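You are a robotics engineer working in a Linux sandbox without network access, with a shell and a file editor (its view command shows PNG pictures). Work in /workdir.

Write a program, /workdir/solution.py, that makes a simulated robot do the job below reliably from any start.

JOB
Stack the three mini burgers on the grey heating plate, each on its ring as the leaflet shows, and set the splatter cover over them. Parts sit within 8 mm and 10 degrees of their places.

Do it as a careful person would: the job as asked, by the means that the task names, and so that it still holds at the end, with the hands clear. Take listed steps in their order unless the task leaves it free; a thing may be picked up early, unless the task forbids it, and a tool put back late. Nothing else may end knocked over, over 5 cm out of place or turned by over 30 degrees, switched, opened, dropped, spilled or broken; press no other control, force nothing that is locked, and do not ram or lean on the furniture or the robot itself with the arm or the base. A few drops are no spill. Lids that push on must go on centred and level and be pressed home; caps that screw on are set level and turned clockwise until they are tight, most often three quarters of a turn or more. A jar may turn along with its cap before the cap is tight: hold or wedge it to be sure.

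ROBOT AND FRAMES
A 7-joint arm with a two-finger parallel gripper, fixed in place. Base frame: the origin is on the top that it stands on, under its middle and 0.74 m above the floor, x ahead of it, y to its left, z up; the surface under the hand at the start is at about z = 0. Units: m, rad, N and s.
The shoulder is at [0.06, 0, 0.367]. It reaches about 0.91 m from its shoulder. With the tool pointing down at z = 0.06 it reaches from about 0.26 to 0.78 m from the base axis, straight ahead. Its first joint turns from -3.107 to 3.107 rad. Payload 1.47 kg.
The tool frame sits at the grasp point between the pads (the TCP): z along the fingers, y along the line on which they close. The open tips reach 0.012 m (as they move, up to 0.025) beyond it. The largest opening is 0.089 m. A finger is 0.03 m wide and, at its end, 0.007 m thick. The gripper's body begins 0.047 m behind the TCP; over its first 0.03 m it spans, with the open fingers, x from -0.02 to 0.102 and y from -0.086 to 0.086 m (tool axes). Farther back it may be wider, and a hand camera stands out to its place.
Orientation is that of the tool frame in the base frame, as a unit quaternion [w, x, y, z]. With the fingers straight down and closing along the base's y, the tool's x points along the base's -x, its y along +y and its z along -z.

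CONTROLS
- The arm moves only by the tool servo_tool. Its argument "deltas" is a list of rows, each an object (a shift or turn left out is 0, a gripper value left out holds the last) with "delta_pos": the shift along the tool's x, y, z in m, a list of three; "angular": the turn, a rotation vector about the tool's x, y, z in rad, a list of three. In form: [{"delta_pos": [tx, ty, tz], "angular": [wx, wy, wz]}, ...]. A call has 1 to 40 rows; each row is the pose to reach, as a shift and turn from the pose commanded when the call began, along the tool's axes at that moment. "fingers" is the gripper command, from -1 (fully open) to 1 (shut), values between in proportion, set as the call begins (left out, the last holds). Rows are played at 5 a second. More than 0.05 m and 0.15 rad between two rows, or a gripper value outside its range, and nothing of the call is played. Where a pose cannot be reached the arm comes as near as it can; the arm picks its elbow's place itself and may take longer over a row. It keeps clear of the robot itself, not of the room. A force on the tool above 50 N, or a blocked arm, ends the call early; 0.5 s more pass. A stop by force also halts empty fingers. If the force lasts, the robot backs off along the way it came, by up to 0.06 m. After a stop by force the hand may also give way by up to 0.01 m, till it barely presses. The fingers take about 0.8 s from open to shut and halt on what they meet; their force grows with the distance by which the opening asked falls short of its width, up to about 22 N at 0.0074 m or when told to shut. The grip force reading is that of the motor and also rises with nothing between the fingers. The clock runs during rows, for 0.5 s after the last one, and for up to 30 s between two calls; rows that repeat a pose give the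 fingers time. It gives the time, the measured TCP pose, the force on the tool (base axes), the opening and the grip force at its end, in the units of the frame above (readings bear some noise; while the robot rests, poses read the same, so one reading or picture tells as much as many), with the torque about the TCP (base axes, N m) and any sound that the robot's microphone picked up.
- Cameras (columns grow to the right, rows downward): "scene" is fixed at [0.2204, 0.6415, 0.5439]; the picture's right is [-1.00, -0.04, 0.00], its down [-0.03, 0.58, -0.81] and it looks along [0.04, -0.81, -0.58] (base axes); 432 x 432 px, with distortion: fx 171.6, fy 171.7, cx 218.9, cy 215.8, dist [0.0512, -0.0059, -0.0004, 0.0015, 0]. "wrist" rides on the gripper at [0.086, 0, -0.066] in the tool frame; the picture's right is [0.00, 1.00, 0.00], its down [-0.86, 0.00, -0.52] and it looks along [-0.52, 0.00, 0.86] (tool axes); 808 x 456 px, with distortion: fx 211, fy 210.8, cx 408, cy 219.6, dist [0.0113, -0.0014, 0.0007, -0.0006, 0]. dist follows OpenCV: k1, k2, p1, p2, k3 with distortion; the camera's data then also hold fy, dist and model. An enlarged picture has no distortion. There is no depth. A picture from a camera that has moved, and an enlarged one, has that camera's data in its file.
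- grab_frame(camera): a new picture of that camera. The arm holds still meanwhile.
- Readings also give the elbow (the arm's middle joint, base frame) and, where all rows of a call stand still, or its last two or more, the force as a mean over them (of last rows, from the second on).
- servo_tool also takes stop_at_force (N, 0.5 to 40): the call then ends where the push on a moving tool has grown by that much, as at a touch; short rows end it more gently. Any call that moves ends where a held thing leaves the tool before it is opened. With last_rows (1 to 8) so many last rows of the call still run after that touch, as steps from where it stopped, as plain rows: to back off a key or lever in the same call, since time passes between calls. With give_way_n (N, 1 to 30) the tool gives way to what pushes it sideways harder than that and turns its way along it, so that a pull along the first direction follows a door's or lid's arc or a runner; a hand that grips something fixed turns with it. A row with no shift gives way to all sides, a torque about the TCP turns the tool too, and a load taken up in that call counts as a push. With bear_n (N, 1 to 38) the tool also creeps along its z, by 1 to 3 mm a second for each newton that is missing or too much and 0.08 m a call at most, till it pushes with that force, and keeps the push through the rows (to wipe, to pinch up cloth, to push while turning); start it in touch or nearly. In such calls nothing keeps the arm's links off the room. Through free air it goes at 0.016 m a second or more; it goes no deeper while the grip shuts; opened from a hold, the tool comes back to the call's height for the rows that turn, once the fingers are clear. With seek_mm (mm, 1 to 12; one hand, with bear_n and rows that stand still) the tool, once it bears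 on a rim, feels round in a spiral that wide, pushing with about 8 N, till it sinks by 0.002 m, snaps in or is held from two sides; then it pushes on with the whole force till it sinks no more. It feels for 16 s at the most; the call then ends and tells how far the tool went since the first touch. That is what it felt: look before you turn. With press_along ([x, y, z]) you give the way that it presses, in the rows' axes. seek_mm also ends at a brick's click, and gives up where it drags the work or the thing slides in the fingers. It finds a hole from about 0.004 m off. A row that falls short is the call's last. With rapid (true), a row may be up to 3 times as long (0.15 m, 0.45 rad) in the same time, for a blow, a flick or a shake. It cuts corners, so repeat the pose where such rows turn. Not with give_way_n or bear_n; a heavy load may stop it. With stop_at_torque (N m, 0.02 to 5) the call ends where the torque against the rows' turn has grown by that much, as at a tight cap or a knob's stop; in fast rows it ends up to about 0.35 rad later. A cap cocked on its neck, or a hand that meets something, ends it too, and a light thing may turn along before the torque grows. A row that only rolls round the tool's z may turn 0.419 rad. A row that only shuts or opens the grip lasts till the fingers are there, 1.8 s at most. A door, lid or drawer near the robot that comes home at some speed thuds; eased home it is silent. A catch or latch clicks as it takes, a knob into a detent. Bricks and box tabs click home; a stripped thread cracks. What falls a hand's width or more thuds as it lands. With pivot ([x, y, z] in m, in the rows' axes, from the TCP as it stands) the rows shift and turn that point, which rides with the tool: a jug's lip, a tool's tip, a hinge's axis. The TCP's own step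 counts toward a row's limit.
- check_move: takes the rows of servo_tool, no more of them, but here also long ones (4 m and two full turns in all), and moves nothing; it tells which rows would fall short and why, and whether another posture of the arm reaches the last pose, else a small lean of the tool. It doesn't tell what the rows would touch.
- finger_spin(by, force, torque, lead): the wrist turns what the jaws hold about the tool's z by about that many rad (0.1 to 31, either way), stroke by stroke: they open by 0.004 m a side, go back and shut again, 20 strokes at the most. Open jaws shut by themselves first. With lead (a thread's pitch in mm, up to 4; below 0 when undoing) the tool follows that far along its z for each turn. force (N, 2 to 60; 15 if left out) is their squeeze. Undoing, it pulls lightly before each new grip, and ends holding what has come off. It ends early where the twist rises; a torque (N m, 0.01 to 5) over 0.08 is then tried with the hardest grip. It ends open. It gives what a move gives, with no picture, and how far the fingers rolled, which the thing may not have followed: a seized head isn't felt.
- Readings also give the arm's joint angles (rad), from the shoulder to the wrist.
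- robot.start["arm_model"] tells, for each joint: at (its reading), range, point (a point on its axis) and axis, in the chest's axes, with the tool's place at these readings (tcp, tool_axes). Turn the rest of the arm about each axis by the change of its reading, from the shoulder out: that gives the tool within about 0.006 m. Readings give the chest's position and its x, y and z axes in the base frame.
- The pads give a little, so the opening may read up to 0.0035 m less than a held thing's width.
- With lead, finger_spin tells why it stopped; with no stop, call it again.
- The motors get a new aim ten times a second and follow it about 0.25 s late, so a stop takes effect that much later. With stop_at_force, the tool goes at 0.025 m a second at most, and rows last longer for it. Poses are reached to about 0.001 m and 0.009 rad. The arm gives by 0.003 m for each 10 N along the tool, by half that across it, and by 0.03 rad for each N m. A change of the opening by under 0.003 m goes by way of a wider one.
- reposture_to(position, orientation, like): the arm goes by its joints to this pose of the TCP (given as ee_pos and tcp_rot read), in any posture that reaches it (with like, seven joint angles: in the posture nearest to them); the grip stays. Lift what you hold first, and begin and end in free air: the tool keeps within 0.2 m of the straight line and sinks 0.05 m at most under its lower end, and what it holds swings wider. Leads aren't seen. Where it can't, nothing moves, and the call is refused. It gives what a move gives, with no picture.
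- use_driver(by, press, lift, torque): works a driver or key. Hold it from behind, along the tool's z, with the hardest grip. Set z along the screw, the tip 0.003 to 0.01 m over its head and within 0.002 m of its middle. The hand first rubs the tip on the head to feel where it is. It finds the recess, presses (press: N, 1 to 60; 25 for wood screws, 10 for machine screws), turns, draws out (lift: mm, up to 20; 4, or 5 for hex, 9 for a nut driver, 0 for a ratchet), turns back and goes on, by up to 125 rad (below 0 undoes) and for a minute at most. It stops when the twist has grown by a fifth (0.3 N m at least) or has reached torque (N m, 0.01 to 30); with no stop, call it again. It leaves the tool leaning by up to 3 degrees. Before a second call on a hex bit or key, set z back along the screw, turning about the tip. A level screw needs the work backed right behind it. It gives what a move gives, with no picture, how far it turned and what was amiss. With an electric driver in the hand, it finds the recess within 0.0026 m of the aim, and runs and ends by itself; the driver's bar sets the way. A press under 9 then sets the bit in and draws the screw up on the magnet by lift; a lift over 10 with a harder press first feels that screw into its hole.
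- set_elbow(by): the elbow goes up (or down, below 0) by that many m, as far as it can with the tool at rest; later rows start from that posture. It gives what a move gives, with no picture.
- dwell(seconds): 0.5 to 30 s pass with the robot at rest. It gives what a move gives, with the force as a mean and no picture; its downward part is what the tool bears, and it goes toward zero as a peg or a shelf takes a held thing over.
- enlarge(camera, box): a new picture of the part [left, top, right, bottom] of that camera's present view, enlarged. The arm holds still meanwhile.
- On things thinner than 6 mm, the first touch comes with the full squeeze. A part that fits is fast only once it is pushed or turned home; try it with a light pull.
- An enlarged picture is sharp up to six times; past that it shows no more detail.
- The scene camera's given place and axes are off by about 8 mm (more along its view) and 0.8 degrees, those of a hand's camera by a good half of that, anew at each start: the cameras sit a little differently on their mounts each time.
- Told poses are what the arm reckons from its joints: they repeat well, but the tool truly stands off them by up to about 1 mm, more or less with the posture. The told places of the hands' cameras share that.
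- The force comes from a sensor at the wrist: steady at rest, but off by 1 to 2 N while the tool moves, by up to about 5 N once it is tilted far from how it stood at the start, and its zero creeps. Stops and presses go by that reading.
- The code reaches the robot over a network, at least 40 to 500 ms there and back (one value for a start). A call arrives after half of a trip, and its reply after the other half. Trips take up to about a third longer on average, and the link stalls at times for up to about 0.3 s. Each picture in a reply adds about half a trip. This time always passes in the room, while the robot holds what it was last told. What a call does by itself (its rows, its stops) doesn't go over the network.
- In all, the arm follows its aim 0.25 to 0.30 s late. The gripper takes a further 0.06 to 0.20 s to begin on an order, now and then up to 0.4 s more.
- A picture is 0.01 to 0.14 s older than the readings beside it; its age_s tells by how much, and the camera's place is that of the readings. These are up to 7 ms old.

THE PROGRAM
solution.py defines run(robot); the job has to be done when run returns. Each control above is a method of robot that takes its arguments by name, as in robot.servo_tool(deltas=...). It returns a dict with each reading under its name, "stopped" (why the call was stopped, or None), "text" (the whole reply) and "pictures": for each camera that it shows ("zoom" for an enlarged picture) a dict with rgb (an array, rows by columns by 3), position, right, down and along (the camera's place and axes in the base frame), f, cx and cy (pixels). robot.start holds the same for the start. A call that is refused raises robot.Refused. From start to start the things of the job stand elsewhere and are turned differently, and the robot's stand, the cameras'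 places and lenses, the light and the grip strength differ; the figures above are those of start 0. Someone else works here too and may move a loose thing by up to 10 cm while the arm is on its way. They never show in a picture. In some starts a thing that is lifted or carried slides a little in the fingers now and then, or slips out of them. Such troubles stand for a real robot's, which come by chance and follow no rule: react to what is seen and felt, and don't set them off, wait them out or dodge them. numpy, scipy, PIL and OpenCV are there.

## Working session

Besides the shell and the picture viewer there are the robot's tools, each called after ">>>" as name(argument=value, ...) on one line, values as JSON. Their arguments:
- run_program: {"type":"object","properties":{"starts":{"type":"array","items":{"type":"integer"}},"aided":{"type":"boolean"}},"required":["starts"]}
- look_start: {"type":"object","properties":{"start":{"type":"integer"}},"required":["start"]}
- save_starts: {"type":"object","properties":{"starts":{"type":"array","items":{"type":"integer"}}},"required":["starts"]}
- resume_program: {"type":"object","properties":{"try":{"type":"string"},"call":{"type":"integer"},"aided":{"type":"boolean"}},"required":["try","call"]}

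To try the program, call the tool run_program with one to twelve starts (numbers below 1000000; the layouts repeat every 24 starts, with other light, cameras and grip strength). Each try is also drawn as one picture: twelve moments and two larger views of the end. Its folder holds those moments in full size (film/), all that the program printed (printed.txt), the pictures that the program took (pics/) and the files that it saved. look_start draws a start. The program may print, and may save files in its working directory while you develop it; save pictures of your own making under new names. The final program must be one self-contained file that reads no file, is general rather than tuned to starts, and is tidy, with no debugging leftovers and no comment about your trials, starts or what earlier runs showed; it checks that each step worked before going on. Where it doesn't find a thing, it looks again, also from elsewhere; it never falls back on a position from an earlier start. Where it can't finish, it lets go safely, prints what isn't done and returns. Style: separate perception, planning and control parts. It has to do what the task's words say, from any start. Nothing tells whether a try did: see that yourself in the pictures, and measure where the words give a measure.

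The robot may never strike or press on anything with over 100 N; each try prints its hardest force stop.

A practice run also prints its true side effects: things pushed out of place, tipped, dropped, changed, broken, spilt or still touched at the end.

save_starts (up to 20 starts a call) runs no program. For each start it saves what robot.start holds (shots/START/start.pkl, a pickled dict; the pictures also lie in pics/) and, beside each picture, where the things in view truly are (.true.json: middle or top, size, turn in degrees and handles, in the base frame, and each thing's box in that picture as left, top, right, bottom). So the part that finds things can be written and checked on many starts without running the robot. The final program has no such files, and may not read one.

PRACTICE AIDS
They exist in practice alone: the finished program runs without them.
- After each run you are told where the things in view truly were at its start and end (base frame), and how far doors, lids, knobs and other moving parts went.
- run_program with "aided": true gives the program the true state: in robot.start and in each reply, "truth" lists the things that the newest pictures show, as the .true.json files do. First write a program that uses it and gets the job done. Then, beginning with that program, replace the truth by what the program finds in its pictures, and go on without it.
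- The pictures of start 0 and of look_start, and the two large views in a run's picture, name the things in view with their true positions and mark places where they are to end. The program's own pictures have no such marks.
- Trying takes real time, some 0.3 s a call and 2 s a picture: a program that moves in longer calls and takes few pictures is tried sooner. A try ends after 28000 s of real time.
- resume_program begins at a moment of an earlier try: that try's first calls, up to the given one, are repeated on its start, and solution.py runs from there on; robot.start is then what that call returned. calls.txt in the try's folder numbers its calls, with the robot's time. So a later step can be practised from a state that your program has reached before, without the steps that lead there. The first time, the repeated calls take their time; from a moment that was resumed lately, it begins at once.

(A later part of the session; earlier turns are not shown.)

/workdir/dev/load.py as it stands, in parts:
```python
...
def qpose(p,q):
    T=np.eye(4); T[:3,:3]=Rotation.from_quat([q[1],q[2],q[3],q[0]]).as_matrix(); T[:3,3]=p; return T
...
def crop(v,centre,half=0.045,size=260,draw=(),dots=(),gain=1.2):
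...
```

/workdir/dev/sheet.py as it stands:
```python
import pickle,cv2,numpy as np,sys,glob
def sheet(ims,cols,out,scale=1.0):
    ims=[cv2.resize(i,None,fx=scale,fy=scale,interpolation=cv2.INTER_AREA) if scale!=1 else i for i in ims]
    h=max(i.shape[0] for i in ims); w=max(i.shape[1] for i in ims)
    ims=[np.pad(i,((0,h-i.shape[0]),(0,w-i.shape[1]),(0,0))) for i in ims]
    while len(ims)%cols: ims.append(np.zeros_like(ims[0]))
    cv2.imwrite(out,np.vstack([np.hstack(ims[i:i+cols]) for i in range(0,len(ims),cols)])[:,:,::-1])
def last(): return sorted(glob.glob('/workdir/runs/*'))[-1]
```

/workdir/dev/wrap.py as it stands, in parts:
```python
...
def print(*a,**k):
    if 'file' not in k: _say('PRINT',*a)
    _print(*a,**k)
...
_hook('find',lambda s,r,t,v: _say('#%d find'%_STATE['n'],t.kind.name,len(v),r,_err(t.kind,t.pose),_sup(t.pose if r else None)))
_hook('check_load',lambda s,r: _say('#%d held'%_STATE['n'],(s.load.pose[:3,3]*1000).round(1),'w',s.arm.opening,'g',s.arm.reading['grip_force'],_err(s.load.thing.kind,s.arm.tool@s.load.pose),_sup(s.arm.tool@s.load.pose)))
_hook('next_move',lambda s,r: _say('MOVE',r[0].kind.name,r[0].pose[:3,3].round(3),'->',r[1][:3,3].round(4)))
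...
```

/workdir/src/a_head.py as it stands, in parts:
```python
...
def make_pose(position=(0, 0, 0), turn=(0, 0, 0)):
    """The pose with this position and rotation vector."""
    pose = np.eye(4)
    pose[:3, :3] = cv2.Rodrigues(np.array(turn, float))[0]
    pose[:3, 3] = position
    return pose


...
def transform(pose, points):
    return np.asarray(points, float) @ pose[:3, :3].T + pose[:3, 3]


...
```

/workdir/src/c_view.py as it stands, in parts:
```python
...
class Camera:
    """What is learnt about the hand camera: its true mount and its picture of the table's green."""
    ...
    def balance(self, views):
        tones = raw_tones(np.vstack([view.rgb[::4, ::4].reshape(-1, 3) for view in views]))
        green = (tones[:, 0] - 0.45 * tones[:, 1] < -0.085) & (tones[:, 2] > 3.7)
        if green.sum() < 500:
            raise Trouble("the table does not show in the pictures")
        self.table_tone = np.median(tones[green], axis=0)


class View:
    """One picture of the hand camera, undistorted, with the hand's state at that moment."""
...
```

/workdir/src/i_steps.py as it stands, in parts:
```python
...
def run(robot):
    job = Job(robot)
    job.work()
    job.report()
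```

```bash
cd /workdir && ls runs/010_start3 && cat runs/010_start3/dev.txt | cut -c1-200
```

```text
calls.txt
dev.txt
film
film.png
pics
printed.txt
replay.pkl
solution.py
  39.4 SURVEY 15 plate at [0.2754 0.0611 0.0065] tilt 0 ERR [ 0.4  0.1 -0.5] true tilt 0 yawerr 0.4 mount [ 0.0046  0.0014 -0.0092] [-0.006  -0.0037 -0.0031]
  39.4 MOVE bun top [0.266 0.061 0.006] -> [0.148 0.336 0.   ]
  50.7 #23 find bun top 1 True at [0.2664 0.0607 0.0182] tilt 0 ERR [ 0.4 -0.3  0.2] true tilt 0 sup 0.91 sight 1.00
  54.7 #26 find bun top 1 True at [0.2664 0.0614 0.0183] tilt 0 ERR [0.4 0.4 0.3] true tilt 0 sup 0.89 sight 1.00
  54.7 #26 find bun top 2 True at [0.2664 0.0611 0.0185] tilt 0 ERR [0.4 0.1 0.5] true tilt 0 sup 0.90 sight 1.00
  54.7 grip twist 2.49 lean 0.15 in hand [-0.7  0.  26.2]
  63.0 #31 held [-2.6  0.7 29.3] w 0.0531 g 0.8 at [0.2669 0.0613 0.0648] tilt 5 ERR [ 0.9  0.3 -2.2] true tilt 0 sup 0.67 sight 1.00
  69.1 #34 held [-3.8  1.1 29. ] w 0.0531 g 0.8 at [0.1477 0.3334 0.0619] tilt 4 ERR [-0.3 -2.6 -3.1] true tilt 5 sup 0.62 sight 1.00
  73.6 PRINT short 0.0
  75.1 let go twist -0.01 [ 1.33  0.46  0.07  2.75  0.26 -0.24 -0.18] [0.3, -0.4, -0.1]
  76.6 #39 find bun top 1 True at [0.1492 0.3389 0.0121] tilt 0 ERR [ 0.2 -0.1  0.1] true tilt 0 sup 1.00 sight 1.00
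  76.6 MOVE bun base [0.234 0.286 0.01 ] -> [0.2808 0.1469 0.006 ]
  80.0 #41 find bun base 1 True at [0.2345 0.2865 0.0179] tilt 0 ERR [ 0.5  0.5 -0.1] true tilt 0 sup 1.00 sight 1.00
  84.5 #44 find bun base 1 True at [0.2347 0.2868 0.0179] tilt 0 ERR [ 0.7  0.8 -0.1] true tilt 0 sup 1.00 sight 1.00
  84.5 #44 find bun base 2 True at [0.2345 0.2866 0.0178] tilt 0 ERR [ 0.5  0.6 -0.2] true tilt 0 sup 1.00 sight 1.00
  84.5 grip twist -0.18 lean 0.00 in hand [-0.  -0.  24.2]
  93.0 #49 held [-6.2 -0.2 29.6] w 0.0528 g 0.9 at [0.2303 0.2818 0.0629] tilt 3 ERR [-3.7 -3.2 -5.1] true tilt 0 sup 0.91 sight 1.00
  96.0 #51 held [-8.  -0.5 30.9] w 0.0528 g 0.9 at [0.2794 0.147  0.0624] tilt 1 ERR [-5.6 -1.  -6.6] true tilt 3 sup 1.00 sight 1.00
  96.0 plate [-1.8  0.7] sups [0.71]
 100.6 PRINT short 0.0
 102.1 let go twist -0.38 [ 0.55  0.32  0.12  2.93  0.31 -0.17  0.16] [0.2, -0.1, 0.0]
 103.6 #56 find bun base 1 True at [0.2871 0.1476 0.0139] tilt 0 ERR [ 1.1  0.6 -0.1] true tilt 0 sup 1.00 sight 1.00
 103.6 MOVE bun base [0.287 0.148 0.006] -> [0.2808 0.1469 0.006 ]
 108.0 #58 find bun base 1 True at [0.2868 0.1476 0.0139] tilt 0 ERR [ 0.8  0.6 -0.1] true tilt 0 sup 1.00 sight 1.00
 111.8 #61 find bun base 1 True at [0.2867 0.1482 0.0139] tilt 0 ERR [ 0.7  1.2 -0.1] true tilt 0 sup 1.00 sight 1.00
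 111.8 #61 find bun base 2 True at [0.2867 0.1479 0.0138] tilt 0 ERR [ 0.7  0.9 -0.2] true tilt 0 sup 1.00 sight 1.00
 111.8 grip twist 0.59 lean 0.00 in hand [-0.   0.  27.2]
 121.4 #65 STOP servo_tool stopped in row 2: the held thing left the tool; the commanded pose is now the measured one None [0.0, -0.1, 0.0]
 123.5 let go twist 0.60 [ 0.54  0.05  0.04  2.94 -0.02  0.14 -0.58] [0.0, -0.2, 0.0]
 123.5 #67 check_load raised sups []
 123.5 PRINT Trouble: the bun base is not in the hand.
 123.5 MOVE bun base [0.286 0.147 0.006] -> [0.2808 0.1469 0.006 ]
 127.3 #69 find bun base 1 True at [0.2839 0.1453 0.014 ] tilt 0 ERR [-0.1  0.3 -0. ] true tilt 0 sup 1.00 sight 1.00
 130.8 #72 find bun base 1 True at [0.2837 0.1458 0.0139] tilt 0 ERR [-0.3  0.8 -0.1] true tilt 0 sup 1.00 sight 1.00
 130.8 #72 find bun base 2 True at [0.2838 0.1455 0.0139] tilt 0 ERR [-0.2  0.5 -0.1] true tilt 0 sup 1.00 sight 1.00
 130.8 grip twist 1.75 lean 0.00 in hand [ 0.   0.  24.2]
 130.8 adopted bun base
 132.7 MOVE bun base [ 0.556  0.425 -0.   ] -> [0.2754 0.0611 0.006 ]
 139.2 #76 find bun base 1 True at [0.5569 0.4258 0.0079] tilt 0 ERR [-0.1  0.8 -0.1] true tilt 0 sup 1.00 sight 1.00
 143.4 #79 find bun base 1 True at [0.5573 0.4258 0.0079] tilt 0 ERR [ 0.3  0.8 -0.1] true tilt 0 sup 1.00 sight 1.00
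 143.4 #79 find bun base 2 True at [0.557  0.4257 0.0078] tilt 0 ERR [ 0.   0.7 -0.2] true tilt 0 sup 1.00 sight 1.00
 143.4 grip twist -0.04 lean -0.00 in hand [ 0.   0.  24.2]
 152.3 #84 held [-6.  -0.1 30.1] w 0.0525 g 1.2 at [0.5518 0.4214 0.0513] tilt 2 ERR [-4.2 -2.6 -5.7] true tilt 1 sup 1.00 sight 1.00
 161.0 #88 held [-7.6  0.  33.6] w 0.0525 g 0.8 at [0.275  0.0598 0.0602] tilt 2 ERR [-2.  -4.2 -6.8] true tilt 2 sup 0.95 sight 1.00
 161.0 plate [0.1 0.9] sups [0.84]
 166.6 PRINT short 0.0
 168.2 let go twist 1.47 [ 0.65  0.29 -0.1   2.83  1.69  0.11 -2.9 ] [0.1, 0.0, 0.2]
 169.7 #93 find bun base 1 True at [0.2748 0.0665 0.0139] tilt 0 ERR [-0.2  1.5 -0.1] true tilt 0 sup 1.00 sight 1.00
 169.7 MOVE bun base [0.275 0.067 0.006] -> [0.2754 0.0611 0.006 ]
 175.0 #95 find bun base 1 True at [0.275 0.066 0.014] tilt 0 ERR [-0.  1. -0.] true tilt 0 sup 1.00 sight 1.00
 179.0 #98 find bun base 1 True at [0.2749 0.0667 0.0139] tilt 0 ERR [-0.1  1.7 -0.1] true tilt 0 sup 1.00 sight 1.00
 179.0 #98 find bun base 2 True at [0.2749 0.0663 0.0138] tilt 0 ERR [-0.1  1.3 -0.2] true tilt 0 sup 1.00 sight 1.00
 179.0 grip twist 1.15 lean 0.00 in hand [ 0.   0.  24.2]
 188.5 #103 held [-6.   0.6 28.9] w 0.0528 g 0.8 at [0.2739 0.0608 0.059 ] tilt 3 ERR [-0.1 -4.2 -5. ] true tilt 0 sup 0.98 sight 1.00
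 193.3 #105 held [-6.9  0.2 30.4] w 0.0528 g 1.0 at [0.2759 0.0621 0.0626] tilt 0 ERR [-3.1  4.1 -7.4] true tilt 3 sup 0.97 sight 1.00
 193.3 plate [0.1 0.4] sups [0.73]
 198.3 PRINT short 0.0
 199.6 let go twist -1.36 [-0.23  0.32  0.18  2.82 -1.75  0.1   2.81] [0.0, 0.1, -0.1]
 201.5 #110 find bun base 1 True at [0.277  0.0559 0.0139] tilt 0 ERR [-0.  -0.1 -0.1] true tilt 0 sup 1.00 sight 1.00
 201.5 MOVE bun base [0.277 0.056 0.006] -> [0.2754 0.0611 0.006 ]
 211.0 #112 find bun base 1 True at [0.2772 0.057  0.014 ] tilt 0 ERR [ 0.2  1.  -0. ] true tilt 0 sup 1.00 sight 1.00
 215.3 #115 find bun base 1 True at [0.2775 0.057  0.0139] tilt 0 ERR [ 0.5  1.  -0.1] true tilt 0 sup 1.00 sight 1.00
 215.3 #115 find bun base 2 True at [0.2774 0.057  0.0139] tilt 0 ERR [ 0.4  1.  -0.1] true tilt 0 sup 1.00 sight 1.00
 215.3 grip twist 1.16 lean 0.00 in hand [ 0.   0.  24.2]
 215.3 adopted bun base
 218.0 MOVE bun base [0.241 0.571 0.   ] -> [ 0.27   -0.0247  0.006 ]
 225.9 #119 find bun base 1 True at [0.2408 0.5723 0.0079] tilt 0 ERR [-0.2  0.3 -0.1] true tilt 0 sup 1.00 sight 1.00
 231.4 #122 find bun base 1 True at [0.2406 0.5727 0.0079] tilt 0 ERR [-0.4  0.7 -0.1] true tilt 0 sup 1.00 sight 1.00
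 231.4 #122 find bun base 2 True at [0.2407 0.5725 0.0079] tilt 0 ERR [-0.3  0.5 -0.1] true tilt 0 sup 0.99 sight 1.00
 231.4 grip twist -0.00 lean 0.15 in hand [-0.7  0.  26.4]
 241.4 #127 held [-5.7 -0.2 32.1] w 0.0525 g 0.5 at [0.2392 0.5686 0.0503] tilt 3 ERR [-1.8 -2.4 -5.7] true tilt 0 sup 0.97 sight 1.00
 250.0 #132 held [-6.8  0.2 32.7] w 0.0525 g 0.8 at [ 0.2709 -0.0254  0.0627] tilt 1 ERR [ 1.9 -2.4 -6.3] true tilt 3 sup 0.89 sight 1.00
 250.0 plate [0.1 2. ] sups [0.76]
 254.6 PRINT short 0.0
 256.1 let go twist 2.15 [-0.11  0.23  0.07  2.91  0.98  0.2  -3.05] [-0.2, -0.1, 0.2]
 257.5 #137 find bun base 1 True at [ 0.2686 -0.0201  0.014 ] tilt 0 ERR [ 0.6  0.9 -0. ] true tilt 0 sup 1.00 sight 1.00
 257.5 MOVE bun base [ 0.269 -0.02   0.006] -> [ 0.27   -0.0247  0.006 ]
 270.5 #139 find bun base 1 True at [ 0.2686 -0.0214  0.0139] tilt 0 ERR [ 0.6 -0.4 -0.1] true tilt 0 sup 1.00 sight 1.00
 276.3 #142 find bun base 1 True at [ 0.2684 -0.0214  0.0139] tilt 0 ERR [ 0.4 -0.4 -0.1] true tilt 0 sup 1.00 sight 1.00
 276.3 #142 find bun base 2 True at [ 0.2685 -0.0213  0.0138] tilt 0 ERR [ 0.5 -0.3 -0.2] true tilt 0 sup 1.00 sight 1.00
 276.3 grip twist -1.20 lean -0.30 in hand [ 6.5 -0.  26.9]
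 276.3 adopted bun base
 280.0 MOVE patty [ 0.193 -0.182  0.007] -> [0.2754 0.0611 0.022 ]
 289.1 #146 find patty 1 True at [ 0.1933 -0.184   0.014 ] tilt 16 ERR [ 2.3 -2.  -0. ] true tilt 19 sup 0.95 sight 1.00
 294.4 #149 find patty 1 True at [ 0.1932 -0.1833  0.0139] tilt 17 ERR [ 2.2 -1.3 -0.1] true tilt 19 sup 0.92 sight 1.00
 294.4 #149 find patty 2 True at [ 0.1931 -0.1836  0.0137] tilt 17 ERR [ 2.1 -1.6 -0.3] true tilt 19 sup 0.92 sight 1.00
 294.4 grip twist 0.63 lean -0.30 in hand [ 6.5 -0.  26.8]
 304.1 #152 STOP servo_tool stopped in row 1: the held thing left the tool; the commanded pose is now the measured one None [0.3, -0.4, 1.7]
 305.6 #154 held [ 2.6  0.2 29.8] w 0.0547 g 2.1 at [ 0.1735 -0.1832  0.0576] tilt 19 ERR [-1.5  0.8 -3.4] true tilt 18 sup 0.94 sight 1.00
 312.9 #159 held [ 2.2  0.5 30.4] w 0.0547 g 2.0 at [0.2752 0.0604 0.0773] tilt 1 ERR [-0.8 -3.6 -2.7] true tilt 1 sup 0.91 sight 1.00
 312.9 plate [ 0.  -0.6] sups [0.55]
 317.4 PRINT short 0.0
 318.9 let go twist 0.95 [ 0.42  0.21 -0.04  2.83 -0.61  0.4  -0.27] [-0.6, 0.4, 0.0]
 320.2 #164 find patty 1 True at [0.2754 0.0652 0.028 ] tilt 0 ERR [ 0.4  0.2 -0. ] true tilt 0 sup 0.92 sight 1.00
 320.2 MOVE patty [0.275 0.065 0.022] -> [0.2754 0.0611 0.022 ]
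 326.5 #166 find patty 1 True at [0.2754 0.0656 0.028 ] tilt 0 ERR [ 0.4  0.6 -0. ] true tilt 0 sup 0.83 sight 1.00
 331.1 #169 find patty 1 True at [0.2754 0.0661 0.0279] tilt 0 ERR [ 0.4  1.1 -0.1] true tilt 0 sup 0.92 sight 1.00
 331.1 #169 find patty 2 True at [0.2754 0.066  0.0279] tilt 0 ERR [ 0.4  1.  -0.1] true tilt 0 sup 0.88 sight 1.00
 331.1 grip twist 1.09 lean -0.15 in hand [ 0.7  0.  26.2]
 331.1 adopted patty
 333.9 MOVE chicken fillet [ 0.55  -0.167 -0.   ] -> [ 0.27   -0.0247  0.022 ]
 342.0 #172 find chicken fillet 1 True at [ 0.5495 -0.1665  0.0075] tilt 0 ERR [-0.5 -0.5 -0.5] true tilt 0 sup 1.00 sight 1.00
 346.8 #175 find chicken fillet 1 True at [ 0.5502 -0.1672  0.0074] tilt 0 ERR [ 0.2 -1.2 -0.6] true tilt 0 sup 1.00 sight 1.00
 346.8 #175 find chicken fillet 2 True at [ 0.5499 -0.1665  0.0072] tilt 0 ERR [-0.1 -0.5 -0.8] true tilt 0 sup 0.99 sight 1.00
 346.8 grip twist -1.20 lean -0.15 in hand [ 0.7  0.  26.4]
 356.6 #180 held [-1.1  0.2 29.6] w 0.0538 g 1.3 at [ 0.5498 -0.1632  0.0536] tilt 0 ERR [-0.2  2.8 -3.4] true tilt 0 sup 0.83 sight 1.00
 364.5 let go twist -0.97 [-0.07 -0.17 -0.12  3.05  0.29  0.38  0.64] [-0.4, -0.1, 0.2]
 364.5 #185 check_load raised sups []
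 364.5 PRINT Trouble: the chicken fillet is not in the hand.
 364.5 MOVE chicken fillet [ 0.27  -0.025  0.022] -> [ 0.27   -0.0247  0.022 ]
 372.6 #187 find chicken fillet 1 True at [ 0.2778 -0.0252  0.0294] tilt 0 ERR [ 0.8 -0.2 -0.6] true tilt 0 sup 0.95 sight 1.00
 377.7 #190 find chicken fillet 1 True at [ 0.2779 -0.0257  0.0293] tilt 0 ERR [ 0.9 -0.7 -0.7] true tilt 0 sup 0.95 sight 1.00
 377.7 #190 find chicken fillet 2 True at [ 0.2779 -0.0254  0.0293] tilt 0 ERR [ 0.9 -0.4 -0.7] true tilt 0 sup 0.94 sight 1.00
 377.7 grip twist -0.99 lean -0.15 in hand [ 0.7  0.  26.4]
 387.2 #194 STOP servo_tool stopped in row 1: the held thing left the tool; the commanded pose is now the measured one None [1.1, 0.2, -0.3]
 389.3 let go twist -0.99 [-0.01  0.2   0.02  2.92  0.98  0.16  0.15] [-0.2, -0.2, 0.2]
 389.3 #196 check_load raised sups []
 389.3 PRINT Trouble: the chicken fillet is not in the hand.
 389.3 MOVE chicken fillet [ 0.279 -0.025  0.022] -> [ 0.27   -0.0247  0.022 ]
 398.4 #199 find chicken fillet 1 True at [ 0.2778 -0.0248  0.0294] tilt 0 ERR [ 0.8 -0.8 -0.6] true tilt 0 sup 0.98 sight 1.00
 404.0 #202 find chicken fillet 1 True at [ 0.2775 -0.025   0.0293] tilt 0 ERR [ 0.5 -1.  -0.7] true tilt 0 sup 1.00 sight 1.00
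 404.0 #202 find chicken fillet 2 True at [ 0.2776 -0.025   0.0294] tilt 0 ERR [ 0.6 -1.  -0.6] true tilt 0 sup 0.95 sight 1.00
 404.0 grip twist -1.10 lean -0.15 in hand [ 0.7  0.  26.4]
 416.3 let go twist -1.10 [-0.01 -0.14 -0.16  3.05  0.34  0.33  0.73] [-0.2, -0.1, 0.0]
 416.3 #208 check_load raised sups []
 416.3 PRINT Trouble: the chicken fillet is not in the hand.
 416.3 MOVE chicken fillet [ 0.278 -0.026  0.022] -> [ 0.27   -0.0247  0.022 ]
 424.4 #210 find chicken fillet 1 True at [ 0.2637 -0.0277  0.0294] tilt 0 ERR [ 0.7 -0.7 -0.6] true tilt 0 sup 0.86 sight 1.00
 430.2 #213 find chicken fillet 1 True at [ 0.2637 -0.0286  0.0294] tilt 0 ERR [ 0.7 -1.6 -0.6] true tilt 0 sup 0.97 sight 1.00
 430.2 #213 find chicken fillet 2 True at [ 0.2636 -0.028   0.0293] tilt 0 ERR [ 0.6 -1.  -0.7] true tilt 0 sup 0.90 sight 1.00
 430.2 grip twist -0.90 lean -0.15 in hand [ 0.7  0.  26.4]
 443.3 let go twist -0.89 [ 0.05 -0.19 -0.28  3.08  0.17  0.35  0.66] [-0.1, -0.1, 0.0]
 443.3 #219 check_load raised sups []
 443.3 PRINT Trouble: the chicken fillet is not in the hand.
 443.3 MOVE chicken fillet [ 0.263 -0.028  0.022] -> [ 0.27   -0.0247  0.022 ]
 452.3 #221 find chicken fillet 1 False at [ 0.2629 -0.0279  0.0293] tilt 0 ERR [-27.1   3.1   4.3] true tilt 28 sups [0.08, 0.08]
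 452.3 #221 approach raised sups []
 452.3 PRINT Trouble: the chicken fillet is not where it was.
 486.3 SURVEY 11 plate at [0.2754 0.0615 0.0065] tilt 0 ERR [ 0.4  0.5 -0.5] true tilt 0 yawerr 0.6 mount [ 0.0046  0.0014 -0.0092] [-0.006  -0.0037 -0.0031]
 486.3 MOVE chicken fillet [ 0.287 -0.03   0.019] -> [ 0.2703 -0.0244  0.022 ]
 502.4 #243 find chicken fillet 1 True at [ 0.2902 -0.0332  0.026 ] tilt 29 ERR [ 0.2 -2.2  1. ] true tilt 28 sup 0.98 sight 1.00
 508.9 #246 find chicken fillet 1 True at [ 0.2922 -0.0325  0.0274] tilt 16 ERR [ 2.2 -1.5  2.4] true tilt 28 sup 1.00 sight 1.00
 508.9 #246 find chicken fillet 2 True at [ 0.2905 -0.0321  0.025 ] tilt 30 ERR [ 0.5 -1.1 -0. ] true tilt 28 sup 0.91 sight 1.00
 508.9 grip twist -0.47 lean 0.45 in hand [-11.4   0.   28.5]
 523.2 let go twist -0.42 [-0.26  0.    0.06  2.93  0.45  0.26  0.  ] [0.0, 0.0, -0.1]
 523.2 #252 check_load raised sups []
 523.2 PRINT Trouble: the chicken fillet is not in the hand.
 523.2 #252 next_move raised sups []
 523.2 PRINT Trouble: no part for the next step can be found or gripped.
 577.5 SURVEY 11 plate at [0.2752 0.0614 0.0065] tilt 0 ERR [ 0.2  0.4 -0.5] true tilt 0 yawerr 0.5 mount [ 0.0046  0.0014 -0.0092] [-0.006  -0.0037 -0.0031]
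 577.5 MOVE chicken fillet [ 0.287 -0.03   0.019] -> [ 0.27   -0.0244  0.022 ]
 593.3 #274 find chicken fillet 1 True at [ 0.2901 -0.0327  0.0259] tilt 28 ERR [ 0.1 -1.7  0.9] true tilt 28 sup 0.98 sight 1.00
 599.7 #277 find chicken fillet 1 True at [ 0.2928 -0.0327  0.0273] tilt 16 ERR [ 2.8 -1.7  2.3] true tilt 28 sup 1.00 sight 1.00
 599.7 #277 find chicken fillet 2 True at [ 0.2911 -0.032   0.0261] tilt 16 ERR [ 1.1 -1.   1.1] true tilt 28 sup 0.92 sight 1.00
 599.7 grip twist -0.46 lean 0.30 in hand [-6.5  0.  27. ]
 610.9 #282 held [-7.7  0.5 30.7] w 0.0541 g 2.7 at [ 0.3029 -0.0352  0.0703] tilt 20 ERR [-0.1 -0.2 -0.7] true tilt 26 sup 0.78 sight 1.00
 610.9 REFUSED reposture_to it found no way there; nothing moved
 628.1 #294 held [-8.8  0.4 31. ] w 0.0541 g 2.1 at [ 0.2712 -0.025   0.0787] tilt 5 ERR [ 0.2  1.  -0.3] true tilt 6 sup 0.86 sight 1.00
 628.1 plate [ 0.  -1.3] sups [0.65]
 632.7 PRINT short 0.0
 634.3 let go twist 2.42 [-0.12  0.25 -0.14  2.76  0.51  0.59 -3.05] [-0.5, -0.3, 0.4]
 635.5 #299 find chicken fillet 1 True at [ 0.2701 -0.0236  0.0295] tilt 0 ERR [ 0.1  1.4 -0.5] true tilt 0 sup 1.00 sight 1.00
 635.5 adopted chicken fillet
 635.5 MOVE patty [ 0.062 -0.271  0.   ] -> [0.2805 0.1473 0.022 ]
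 641.3 #302 find patty 1 True at [ 0.0605 -0.2711  0.006 ] tilt 0 ERR [-0.5 -1.1  0. ] true tilt 0 sup 0.98 sight 1.00
 645.5 #305 find patty 1 True at [ 0.0607 -0.2713  0.006 ] tilt 0 ERR [-0.3 -1.3 -0. ] true tilt 0 sup 0.95 sight 1.00
 645.5 #305 find patty 2 True at [ 0.0607 -0.2713  0.006 ] tilt 0 ERR [-0.3 -1.3 -0. ] true tilt 0 sup 0.96 sight 1.00
 645.5 grip twist -0.13 lean 0.00 in hand [ 0.   0.  24.1]
 653.8 #310 held [-3.7  0.3 27.8] w 0.0547 g 1.5 at [ 0.0605 -0.2667  0.0514] tilt 1 ERR [ 0.5  2.3 -3.6] true tilt 0 sup 0.94 sight 1.00
 662.8 #316 held [-4.3 -0.2 28. ] w 0.0547 g 1.2 at [0.2794 0.1474 0.0775] tilt 2 ERR [-2.6 -0.6 -3.5] true tilt 1 sup 0.88 sight 1.00
 662.8 plate [-0.9  0.5] sups [0.6]
 667.5 PRINT short 0.0
 668.9 let go twist -0.12 [ 0.56  0.23  0.02  2.95  0.   -0.08  0.11] [0.2, 0.1, 0.1]
 670.2 #321 find patty 1 True at [0.2795 0.1471 0.0279] tilt 0 ERR [ 0.5  0.1 -0.1] true tilt 0 sup 0.86 sight 1.00
 670.2 adopted patty
 670.2 MOVE onion ring [ 0.317 -0.299  0.01 ] -> [ 0.27   -0.0244  0.037 ]
 678.6 #325 find onion ring 1 True at [ 0.3159 -0.299   0.016 ] tilt 0 ERR [-0.1 -0.   0. ] true tilt 0 sup 0.95 sight 1.00
 684.0 #328 find onion ring 1 True at [ 0.3166 -0.2995  0.016 ] tilt 0 ERR [ 0.6 -0.5 -0. ] true tilt 0 sup 0.94 sight 1.00
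 684.0 #328 find onion ring 2 True at [ 0.3162 -0.2991  0.0159] tilt 0 ERR [ 0.2 -0.1 -0.1] true tilt 0 sup 0.95 sight 1.00
 684.0 grip twist -0.18 lean -0.15 in hand [ 0.7  0.  26.6]
 692.6 #333 held [ 1.6  0.3 27.6] w 0.0531 g 2.8 at [ 0.3157 -0.2997  0.0646] tilt 0 ERR [-0.3  0.3 -1.4] true tilt 0 sup 0.69 sight 1.00
 695.6 #334 STOP reposture_to the held thing left the tool; the commanded pose is now the measured one None [-0.2, 0.0, 0.1]
 697.7 let go twist 0.05 [-0.12 -0.23  0.02  3.02 -0.01  0.51 -0.04] [-0.3, 0.0, 0.3]
 697.7 #336 check_load raised sups []
 697.7 PRINT Trouble: the onion ring is not in the hand.
 697.7 MOVE onion ring [ 0.27  -0.024  0.037] -> [ 0.27   -0.0244  0.037 ]
 701.4 #338 find onion ring 1 True at [ 0.3383 -0.1553  0.016 ] tilt 0 ERR [-0.7 -0.3  0. ] true tilt 0 sup 0.98 sight 1.00
 705.5 #341 find onion ring 1 True at [ 0.3396 -0.1549  0.0159] tilt 0 ERR [ 0.6  0.1 -0.1] true tilt 0 sup 0.91 sight 1.00
 705.5 #341 find onion ring 2 True at [ 0.3386 -0.155   0.0157] tilt 0 ERR [-0.4 -0.  -0.3] true tilt 0 sup 0.94 sight 1.00
 705.5 grip twist 0.38 lean -0.15 in hand [ 0.7  0.  26.6]
 714.3 #346 held [-0.6  0.1 29.1] w 0.0525 g 1.8 at [ 0.3356 -0.1544  0.0638] tilt 2 ERR [-1.4  0.6 -2.2] true tilt 0 sup 0.83 sight 1.00
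 717.2 #348 held [-0.4  0.1 28.7] w 0.0525 g 1.2 at [ 0.2704 -0.0248  0.0929] tilt 1 ERR [-0.6  0.2 -2.1] true tilt 2 sup 0.52 sight 1.00
 717.2 plate [-2.1 -0.2] sups [0.68]
 721.8 PRINT short 0.0
 723.0 let go twist -0.21 [-0.21  0.05  0.09  3.04  0.02  0.16  0.18] [-0.4, 0.1, 0.2]
 724.3 #353 find onion ring 1 True at [ 0.2713 -0.0256  0.0431] tilt 0 ERR [ 0.3 -0.6  0.1] true tilt 0 sup 0.88 sight 1.00
 724.3 adopted onion ring
 724.3 MOVE cheddar square [ 0.414 -0.182  0.018] -> [0.2752 0.0614 0.034 ]
 728.0 #355 find cheddar square 1 True at [ 0.4144 -0.182   0.0198] tilt 0 ERR [ 0.4  0.  -0.2] true tilt 0 yawerr 0.2 sup 0.92 sight 1.00
 732.8 #358 find cheddar square 1 True at [ 0.414  -0.1823  0.0197] tilt 0 ERR [-0.  -0.3 -0.3] true tilt 0 yawerr 0.0 sup 0.94 sight 1.00
 732.8 #358 find cheddar square 2 True at [ 0.4142 -0.182   0.0196] tilt 0 ERR [ 0.2  0.  -0.4] true tilt 0 yawerr -0.0 sup 0.93 sight 1.00
 732.8 grip twist -1.09 lean -0.15 in hand [-0.   0.  22.3]
 742.4 #362 STOP servo_tool stopped in row 2: the held thing left the tool; the commanded pose is now the measured one None [-0.1, 0.0, -0.1]
 744.5 let go twist -1.09 [-0.44  0.32 -0.07  2.43  0.33  0.48  0.77] [-0.1, 0.2, -0.1]
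 744.5 #364 check_load raised sups []
 744.5 PRINT Trouble: the cheddar square is not in the hand.
 744.5 MOVE cheddar square [ 0.413 -0.182  0.018] -> [0.2752 0.0614 0.034 ]
 747.5 #366 find cheddar square 1 True at [ 0.4123 -0.181   0.0198] tilt 0 ERR [ 0.3  1.  -0.2] true tilt 0 yawerr 0.6 sup 0.73 sight 1.00
 751.7 #369 find cheddar square 1 True at [ 0.4118 -0.1813  0.0197] tilt 0 ERR [-0.2  0.7 -0.3] true tilt 0 yawerr 0.3 sup 0.94 sight 1.00
 751.7 #369 find cheddar square 2 True at [ 0.4121 -0.1811  0.0197] tilt 0 ERR [ 0.1  0.9 -0.3] true tilt 0 yawerr 0.4 sup 0.94 sight 1.00
 751.7 grip twist -1.08 lean -0.15 in hand [-0.  -0.  22.3]
 760.5 #374 held [-2.2  0.3 25.7] w 0.0493 g 2.3 at [ 0.4116 -0.1782  0.0669] tilt 1 ERR [-0.4  3.8 -3.1] true tilt 0 yawerr 0.8 sup 0.86 sight 1.00
 765.6 #378 held [-2.   0.3 26. ] w 0.0493 g 2.7 at [0.2753 0.0615 0.0866] tilt 1 ERR [-2.7  0.5 -3.4] true tilt 1 yawerr 0.2 sup 1.00 sight 1.00
 765.6 plate [-3.   0.3] sups [0.57]
 770.1 PRINT short 0.0
 771.6 let go twist -0.32 [0.27 0.12 0.03 2.96 0.26 0.18 0.1 ] [-0.2, 0.0, 0.3]
 773.1 #383 find cheddar square 1 True at [0.2785 0.0611 0.0359] tilt 0 ERR [ 0.5  0.1 -0.1] true tilt 0 yawerr -0.2 sup 0.98 sight 1.00
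 773.1 adopted cheddar square
 773.1 MOVE cheddar square [ 0.415 -0.27   0.018] -> [0.2805 0.1473 0.034 ]
 777.9 #386 find cheddar square 1 True at [ 0.4146 -0.2697  0.0199] tilt 0 ERR [ 0.6  0.3 -0.1] true tilt 0 yawerr 0.5 sup 0.88 sight 1.00
 781.7 #389 find cheddar square 1 True at [ 0.4143 -0.2701  0.0197] tilt 0 ERR [ 0.3 -0.1 -0.3] true tilt 0 yawerr 0.4 sup 0.95 sight 1.00
 781.7 #389 find cheddar square 2 True at [ 0.4146 -0.2699  0.0197] tilt 0 ERR [ 0.6  0.1 -0.3] true tilt 0 yawerr 0.4 sup 0.94 sight 1.00
 781.7 grip twist -0.91 lean -0.00 in hand [ 0.   0.  20.1]
 790.7 #394 held [-2.6  0.1 23.4] w 0.0493 g 2.2 at [ 0.415  -0.2675  0.0665] tilt 0 ERR [-0.   2.5 -3.5] true tilt 0 yawerr 0.5 sup 0.86 sight 1.00
 797.5 #399 held [-1.8  0.1 22.4] w 0.0493 g 1.8 at [0.2806 0.1473 0.0882] tilt 1 ERR [-1.4  0.3 -2.8] true tilt 0 yawerr 0.8 sup 0.50 sight 1.00
 797.5 plate [-0.8 -0.1] sups [0.56]
 802.1 PRINT short 0.0
 803.5 let go twist -0.65 [ 0.56  0.18 -0.02  2.93 -0.2   0.02  0.8 ] [-0.2, 0.0, 0.1]
 804.9 #404 find cheddar square 1 True at [0.2824 0.1468 0.0359] tilt 0 ERR [-0.6 -0.2 -0.1] true tilt 0 yawerr 0.7 sup 0.47 sight 1.00
 804.9 adopted cheddar square
 804.9 MOVE cheddar square [ 0.415 -0.358  0.018] -> [ 0.27   -0.0244  0.049 ]
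 812.5 #408 find cheddar square 1 True at [ 0.4143 -0.3578  0.0198] tilt 0 ERR [ 0.3  0.2 -0.2] true tilt 0 yawerr 0.4 sup 0.92 sight 1.00
 817.1 #411 find cheddar square 1 True at [ 0.414  -0.3584  0.0197] tilt 0 ERR [ 0.  -0.4 -0.3] true tilt 0 yawerr 0.2 sup 0.95 sight 1.00
 817.1 #411 find cheddar square 2 True at [ 0.4142 -0.358   0.0196] tilt 0 ERR [ 0.2  0.  -0.4] true tilt 0 yawerr 0.1 sup 0.90 sight 1.00
 817.1 grip twist -0.77 lean -0.15 in hand [-0.   0.  22.3]
 825.8 #416 held [-3.2 -0.5 25.3] w 0.0493 g 2.7 at [ 0.4139 -0.3542  0.0663] tilt 1 ERR [-0.1  3.8 -3.7] true tilt 1 yawerr 0.0 sup 0.86 sight 1.00
 828.5 #418 held [-2.  -0.1 25.7] w 0.0493 g 2.2 at [ 0.2701 -0.0248  0.1012] tilt 1 ERR [-2.9  0.2 -3.8] true tilt 0 yawerr -0.4 sup 0.86 sight 1.00
 828.5 plate [-3.1  0.1] sups [0.67]
 833.1 PRINT short 0.0
 834.6 let go twist 0.05 [-0.12  0.    0.    3.02 -0.06  0.25  0.01] [-0.2, -0.1, 0.1]
 836.1 #423 find cheddar square 1 True at [ 0.2734 -0.0249  0.051 ] tilt 0 ERR [0.4 0.1 0. ] true tilt 0 yawerr 0.2 sup 0.95 sight 1.00
 836.1 adopted cheddar square
 836.1 MOVE patty [ 0.443 -0.446 -0.   ] -> [0.2752 0.0614 0.038 ]
 842.2 #425 find patty 1 True at [ 0.442  -0.4469  0.0061] tilt 0 ERR [-0.  -0.9  0.1] true tilt 0 sup 0.88 sight 1.00
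 847.4 #428 find patty 1 True at [ 0.4432 -0.4474  0.0061] tilt 0 ERR [ 1.2 -1.4  0.1] true tilt 0 sup 0.97 sight 1.00
 847.4 #428 find patty 2 True at [ 0.4426 -0.447   0.006 ] tilt 0 ERR [ 0.6 -1.  -0. ] true tilt 0 sup 0.87 sight 1.00
 847.4 grip twist -0.02 lean -0.15 in hand [ 0.7  0.  26.2]
 856.2 #433 held [-1.5  0.1 30.3] w 0.0547 g 1.6 at [ 0.4412 -0.4448  0.0522] tilt 1 ERR [-1.8  2.2 -2.8] true tilt 0 sup 0.91 sight 1.00
 863.3 #438 held [-2.4 -0.4 31.1] w 0.0547 g 1.5 at [0.2748 0.0616 0.0935] tilt 1 ERR [-3.2 -0.4 -3.5] true tilt 1 sup 0.91 sight 1.00
 863.3 plate [-2.9  0. ] sups [0.48]
 867.9 PRINT short 0.0
 869.4 let go twist -0.08 [0.26 0.07 0.01 2.96 0.03 0.24 0.05] [-0.4, 0.1, 0.4]
 870.6 #443 find patty 1 True at [0.2804 0.0625 0.0439] tilt 0 ERR [ 0.4  0.5 -0.1] true tilt 0 sup 0.91 sight 1.00
 870.6 MOVE patty [0.28  0.062 0.038] -> [0.2752 0.0614 0.038 ]
 875.2 #445 find patty 1 True at [0.2805 0.0625 0.0439] tilt 0 ERR [ 0.5  0.5 -0.1] true tilt 0 sup 0.86 sight 1.00
 879.4 #448 find patty 1 True at [0.2805 0.0624 0.0438] tilt 0 ERR [ 0.5  0.4 -0.2] true tilt 0 sup 0.86 sight 1.00
 879.4 #448 find patty 2 True at [0.2805 0.0625 0.0439] tilt 0 ERR [ 0.5  0.5 -0.1] true tilt 0 sup 0.88 sight 1.00
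 879.4 grip twist 0.02 lean -0.15 in hand [ 0.7  0.  26.2]
 888.2 #453 held [-2.2  0.6 29.5] w 0.055 g 2.2 at [0.2772 0.0613 0.0904] tilt 1 ERR [-1.8 -0.7 -2.6] true tilt 1 sup 0.89 sight 1.00
 890.1 #455 held [-2.6  0.3 30.5] w 0.055 g 1.9 at [0.2749 0.0613 0.0934] tilt 2 ERR [-3.1 -1.7 -3.6] true tilt 0 sup 0.91 sight 1.00
 890.1 plate [-1.9 -0.3] sups [0.5]
 894.8 PRINT short 0.0
 896.4 let go twist 0.18 [ 0.28  0.07  0.    2.97 -0.    0.22 -0.17] [-0.4, 0.1, 0.4]
 897.6 #460 find patty 1 True at [0.2778 0.0624 0.0439] tilt 0 ERR [-0.2 -0.6 -0.1] true tilt 0 sup 0.86 sight 1.00
 897.6 adopted patty
 897.6 MOVE tomato slice [ 0.532 -0.373 -0.   ] -> [0.2805 0.1473 0.038 ]
 903.6 #464 find tomato slice 1 True at [ 0.5319 -0.3731  0.0044] tilt 0 ERR [ 0.9 -0.1 -0.6] true tilt 0 sup 0.94 sight 1.00
 907.7 #467 find tomato slice 1 True at [ 0.5295 -0.3765  0.0045] tilt 0 ERR [-1.5 -3.5 -0.5] true tilt 0 sup 0.45 sight 1.00
 907.7 #467 find tomato slice 2 True at [ 0.5317 -0.3733  0.0046] tilt 0 ERR [ 0.7 -0.3 -0.4] true tilt 0 sup 0.62 sight 1.00
 907.7 grip twist -0.09 lean -0.00 in hand [ 0.  -0.  24.6]
 918.4 let go twist -0.09 [-0.65  0.8  -0.03  1.65  0.03  0.69  0.07] [0.0, 0.1, 0.1]
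 918.4 #473 check_load raised sups []
 918.4 PRINT Trouble: the tomato slice is not in the hand.
 918.4 MOVE tomato slice [ 0.532 -0.373  0.   ] -> [0.2805 0.1473 0.038 ]
 920.2 #475 find tomato slice 1 True at [ 0.5313 -0.3749  0.0044] tilt 0 ERR [ 0.3 -0.9 -0.6] true tilt 0 sup 0.94 sight 1.00
 923.8 #478 find tomato slice 1 True at [ 0.5299 -0.3753  0.0045] tilt 0 ERR [-1.1 -1.3 -0.5] true tilt 0 sup 0.52 sight 1.00
 923.8 #478 find tomato slice 2 True at [ 0.5312 -0.3746  0.0045] tilt 0 ERR [ 0.2 -0.6 -0.5] true tilt 0 sup 0.68 sight 1.00
 923.8 grip twist -0.16 lean -0.00 in hand [ 0.   0.  24.6]
 934.1 let go twist -0.16 [-0.62  0.8  -0.05  1.65  0.05  0.69  0.13] [0.2, 0.2, 0.1]
 934.1 #484 check_load raised sups []
 934.1 PRINT Trouble: the tomato slice is not in the hand.
 934.1 MOVE tomato slice [ 0.53  -0.374  0.   ] -> [0.2805 0.1473 0.038 ]
 936.0 #486 find tomato slice 1 True at [ 0.5277 -0.377   0.0044] tilt 0 ERR [ 0.7 -1.  -0.6] true tilt 0 sup 0.92 sight 1.00
 939.5 #489 find tomato slice 1 True at [ 0.5246 -0.3798  0.0045] tilt 0 ERR [-2.4 -3.8 -0.5] true tilt 0 sup 0.47 sight 1.00
 939.5 #489 find tomato slice 2 True at [ 0.5274 -0.3769  0.0045] tilt 0 ERR [ 0.4 -0.9 -0.5] true tilt 0 sup 0.71 sight 1.00
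 939.5 grip twist 0.02 lean 0.00 in hand [ 0.   0.  24.6]
 947.9 #493 STOP servo_tool stopped in row 1: the held thing left the tool; the commanded pose is now the measured one None [0.5, -0.4, 0.3]
 949.9 let go twist 0.02 [-0.66  0.91 -0.02  1.61  0.03  0.62 -0.04] [-0.1, 0.0, 0.0]
 949.9 #495 check_load raised sups []
 949.9 PRINT Trouble: the tomato slice is not in the hand.
 949.9 MOVE tomato slice [ 0.529 -0.377  0.   ] -> [0.2805 0.1473 0.038 ]
 951.8 #497 find tomato slice 1 True at [ 0.5294 -0.3775  0.0044] tilt 0 ERR [ 0.4 -0.5 -0.6] true tilt 0 sup 0.95 sight 1.00
 955.2 #500 find tomato slice 1 False at [ 0.5294 -0.3775  0.0044] tilt 0 ERR [ 0.4 -0.5 -0.6] true tilt 0 sups [0.41, 0.44]
 957.7 #502 find tomato slice 1 True at [ 0.529  -0.3773  0.0044] tilt 0 ERR [-0.  -0.3 -0.6] true tilt 0 sup 0.95 sight 1.00
 961.3 #505 find tomato slice 1 False at [ 0.529  -0.3773  0.0044] tilt 0 ERR [-0.  -0.3 -0.6] true tilt 0 sups [0.42, 0.28]
 963.6 #507 find tomato slice 1 True at [ 0.5291 -0.3768  0.0044] tilt 0 ERR [ 0.1  0.2 -0.6] true tilt 0 sup 0.92 sight 1.00
 967.5 #510 find tomato slice 1 True at [ 0.5268 -0.3764  0.0044] tilt 0 ERR [-2.2  0.6 -0.6] true tilt 0 sup 0.50 sight 1.00
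 967.5 #510 find tomato slice 2 True at [ 0.5289 -0.3768  0.0045] tilt 0 ERR [-0.1  0.2 -0.5] true tilt 0 sup 0.72 sight 1.00
 967.5 grip twist -0.24 lean 0.00 in hand [ 0.  -0.  24.6]
 978.5 let go twist -0.24 [-0.59  0.8  -0.1   1.66  0.1   0.69  0.18] [0.2, 0.4, 0.4]
 978.5 #516 check_load raised sups []
 978.5 PRINT Trouble: the tomato slice is not in the hand.
 981.1 PRINT Not done: burger 1 lacks tomato slice, bun top
 981.1 PRINT Not done: burger 2 lacks bun top
 981.1 PRINT Not done: burger 3 lacks bun top
 981.1 PRINT Not done: the cover is not in its place.
 981.1 cpu 213.134113354
```

View /workdir/runs/010_start3/film.png

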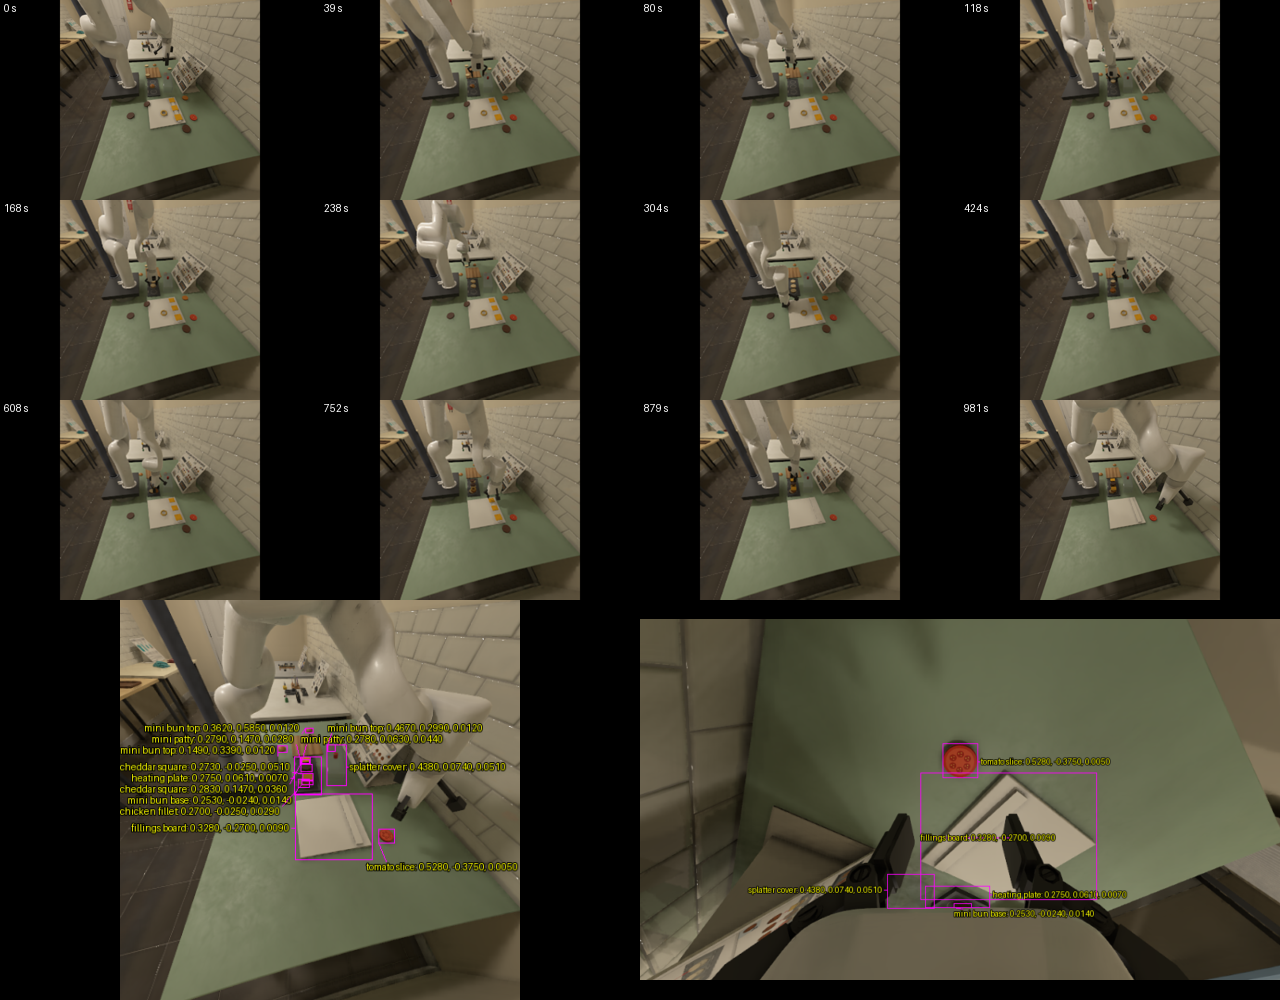

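```bash
cd /workdir && cat >> dev/load.py <<'EOF'
import re
def replay(run,mount=None):
    """list of (control,args,reply); views dict by call number"""
    d=glob.glob('/workdir/runs/%s*'%run)[0] if not run.startswith('/') else run
    L=pickle.load(open(d+'/replay.pkl','rb')); cam=Camera()
    if mount is None:
        m=re.search(r'mount \[(.*?)\] \[(.*?)\]',open(d+'/dev.txt').read())
        if m: cam.mount=make_pose([float(x) for x in m[1].split()],[float(x) for x in m[2].split()])
    else: cam.mount=mount
    class Lazy(dict):
        def __missing__(s,i):
            rep=L[i][2]; p=dict(rep['pictures']['wrist']); p['rgb']=cv2.imdecode(p['rgb'],1)
            st=next(L[j][2] for j in range(i,-1,-1) if isinstance(L[j][2],dict) and 'ee_pos' in L[j][2])
            v=View(cam,p,qpose(st['ee_pos'],st['tcp_rot']),st['width']); v.n=i; v.state=st
            v.truth=[x for x in map(true_thing,rep.get('truth') or []) if x]; s[i]=v; return v
    V=Lazy(); V.ids=[i for i,(n,k,r) in enumerate(L) if n=='grab_frame']; V.cam=cam
    cam.balance([V[i] for i in V.ids[:5]]); cam.calibrated=True
    return L,V
EOF
cat > /tmp/a.py <<'EOF'
exec(open('/workdir/dev/load.py').read())
L,V=replay('010')
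print(L[49][2].keys())
for i,(n,k,r) in enumerate(L):
    if 'fingers' in k and isinstance(r,dict):
        ask=0.0445*(1-k['fingers'])
        if ask<0.06:
            nx=L[i+1][2]; print(i,'ask %.4f w %.4f g %.1f | next w %.4f g %.1f %s'%(ask,r['width'],r['grip_force'],nx['width'],nx['grip_force'],nx['stopped'] and 'LEFT'))
print(L[47][2]['text'][:900])
ims=[]
for i in [31,49,154,180,185,208,333,374,467,473,67,364]:
    v=V[i]; c=transform(v.tool,(0,0,0.02)); t=min(v.truth,key=lambda t:np.linalg.norm(t.centre-c))
    ims.append(crop(v,t.centre,0.055,330,draw=[(transform(t.pose,t.kind.outline),(0,255,255))],gain=1.5))
cv2.imwrite('/tmp/o.png',np.vstack([np.hstack(ims[i:i+4]) for i in (0,4,8)])[...,::-1])
EOF
python /tmp/a.py
```

```text
dict_keys(['stopped', 'text', 'taken', 'truth', 'pictures'])
29 ask 0.0530 w 0.0538 g 1.1 | next w 0.0531 g 0.8 None
47 ask 0.0524 w 0.0531 g 1.7 | next w 0.0528 g 0.9 None
64 ask 0.0524 w 0.0531 g 1.4 | next w 0.0518 g 0.1 LEFT
82 ask 0.0524 w 0.0528 g 1.9 | next w 0.0525 g 1.2 None
101 ask 0.0524 w 0.0531 g 1.6 | next w 0.0528 g 0.8 None
125 ask 0.0524 w 0.0538 g 1.0 | next w 0.0525 g 0.5 None
152 ask 0.0540 w 0.0547 g 2.2 | next w 0.0547 g 2.1 None
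178 ask 0.0530 w 0.0538 g 1.6 | next w 0.0538 g 1.3 None
193 ask 0.0530 w 0.0525 g 18.3 | next w 0.0541 g 1.4 LEFT
205 ask 0.0530 w 0.0544 g 2.5 | next w 0.0544 g 2.4 None
216 ask 0.0530 w 0.0541 g 1.7 | next w 0.0541 g 1.7 None
249 ask 0.0530 w 0.0538 g 0.9 | next w 0.0528 g 0.1 None
280 ask 0.0530 w 0.0544 g 2.4 | next w 0.0541 g 2.7 None
308 ask 0.0540 w 0.0547 g 1.8 | next w 0.0547 g 1.5 None
331 ask 0.0520 w 0.0531 g 2.6 | next w 0.0531 g 2.8 None
344 ask 0.0520 w 0.0525 g 0.7 | next w 0.0525 g 1.8 None
361 ask 0.0480 w 0.0483 g 5.7 | next w 0.0477 g 0.1 LEFT
372 ask 0.0480 w 0.0493 g 2.2 | next w 0.0493 g 2.3 None
392 ask 0.0480 w 0.0493 g 2.1 | next w 0.0493 g 2.2 None
414 ask 0.0480 w 0.0493 g 1.5 | next w 0.0493 g 2.7 None
431 ask 0.0540 w 0.0547 g 1.6 | next w 0.0547 g 1.6 None
451 ask 0.0540 w 0.0550 g 1.8 | next w 0.0550 g 2.2 None
470 ask 0.0510 w 0.0512 g 1.1 | next w 0.0512 g 0.7 None
481 ask 0.0510 w 0.0515 g 0.8 | next w 0.0512 g 0.5 None
492 ask 0.0510 w 0.0541 g 0.0 | next w 0.0512 g 0.3 LEFT
513 ask 0.0510 w 0.0512 g 0.2 | next w 0.0512 g 0.5 None
time_s: 91.5
ee_pos: [0.2348, 0.287, 0.0339]
tcp_rot: [0.0, 0.911, 0.412, 0.001]
wrist_force: [0.3, 0.2, 0.8]
mean force: [0.15, -0.16, 0.74]
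torque: [0.01, 0.03, 0.0]
width: 0.0531
grip_force: 1.7
joint angles: [1.049, 0.393, -0.012, 2.684, 0.051, 0.063, 0.138]
elbow: [0.1409, 0.1391, 0.618]
joints allow a turn about the tool's z of: [3.84, -4.189]
chest position: [-0.0001, -0.0001, 0.3668]
chest axes: [[1.0, 0.0, 0.0], [0.0, 1.0, 0.0], [0.0, 0.0, 1.0]]Traceback (most recent call last):
  File "/tmp/a.py", line 12, in <module>
    v=V[i]; c=transform(v.tool,(0,0,0.02)); t=min(v.truth,key=lambda t:np.linalg.norm(t.centre-c))
      ~^^^
  File "<string>", line 48, in __missing__
KeyError: 'wrist'
```

View /tmp/o.png

```text
The path /tmp/o.png does not exist. Please provide a valid path.
```

```bash
cd /workdir && cat > /tmp/a.py <<'EOF'
exec(open('/workdir/dev/load.py').read())
L,V=replay('010')
ims=[]
for i in [31,49,154,180,184,207,333,374,467,472,66,363]:
    v=V[i]; c=transform(v.tool,(0,0,0.02)); t=min(v.truth,key=lambda t:np.linalg.norm(t.centre-c))
    ims.append(crop(v,t.centre,0.055,330,draw=[(transform(t.pose,t.kind.outline),(0,255,255))],gain=1.5))
cv2.imwrite('/tmp/o.png',np.vstack([np.hstack(ims[i:i+4]) for i in (0,4,8)])[...,::-1])
EOF
python /tmp/a.py
```

```text
(no output)
```

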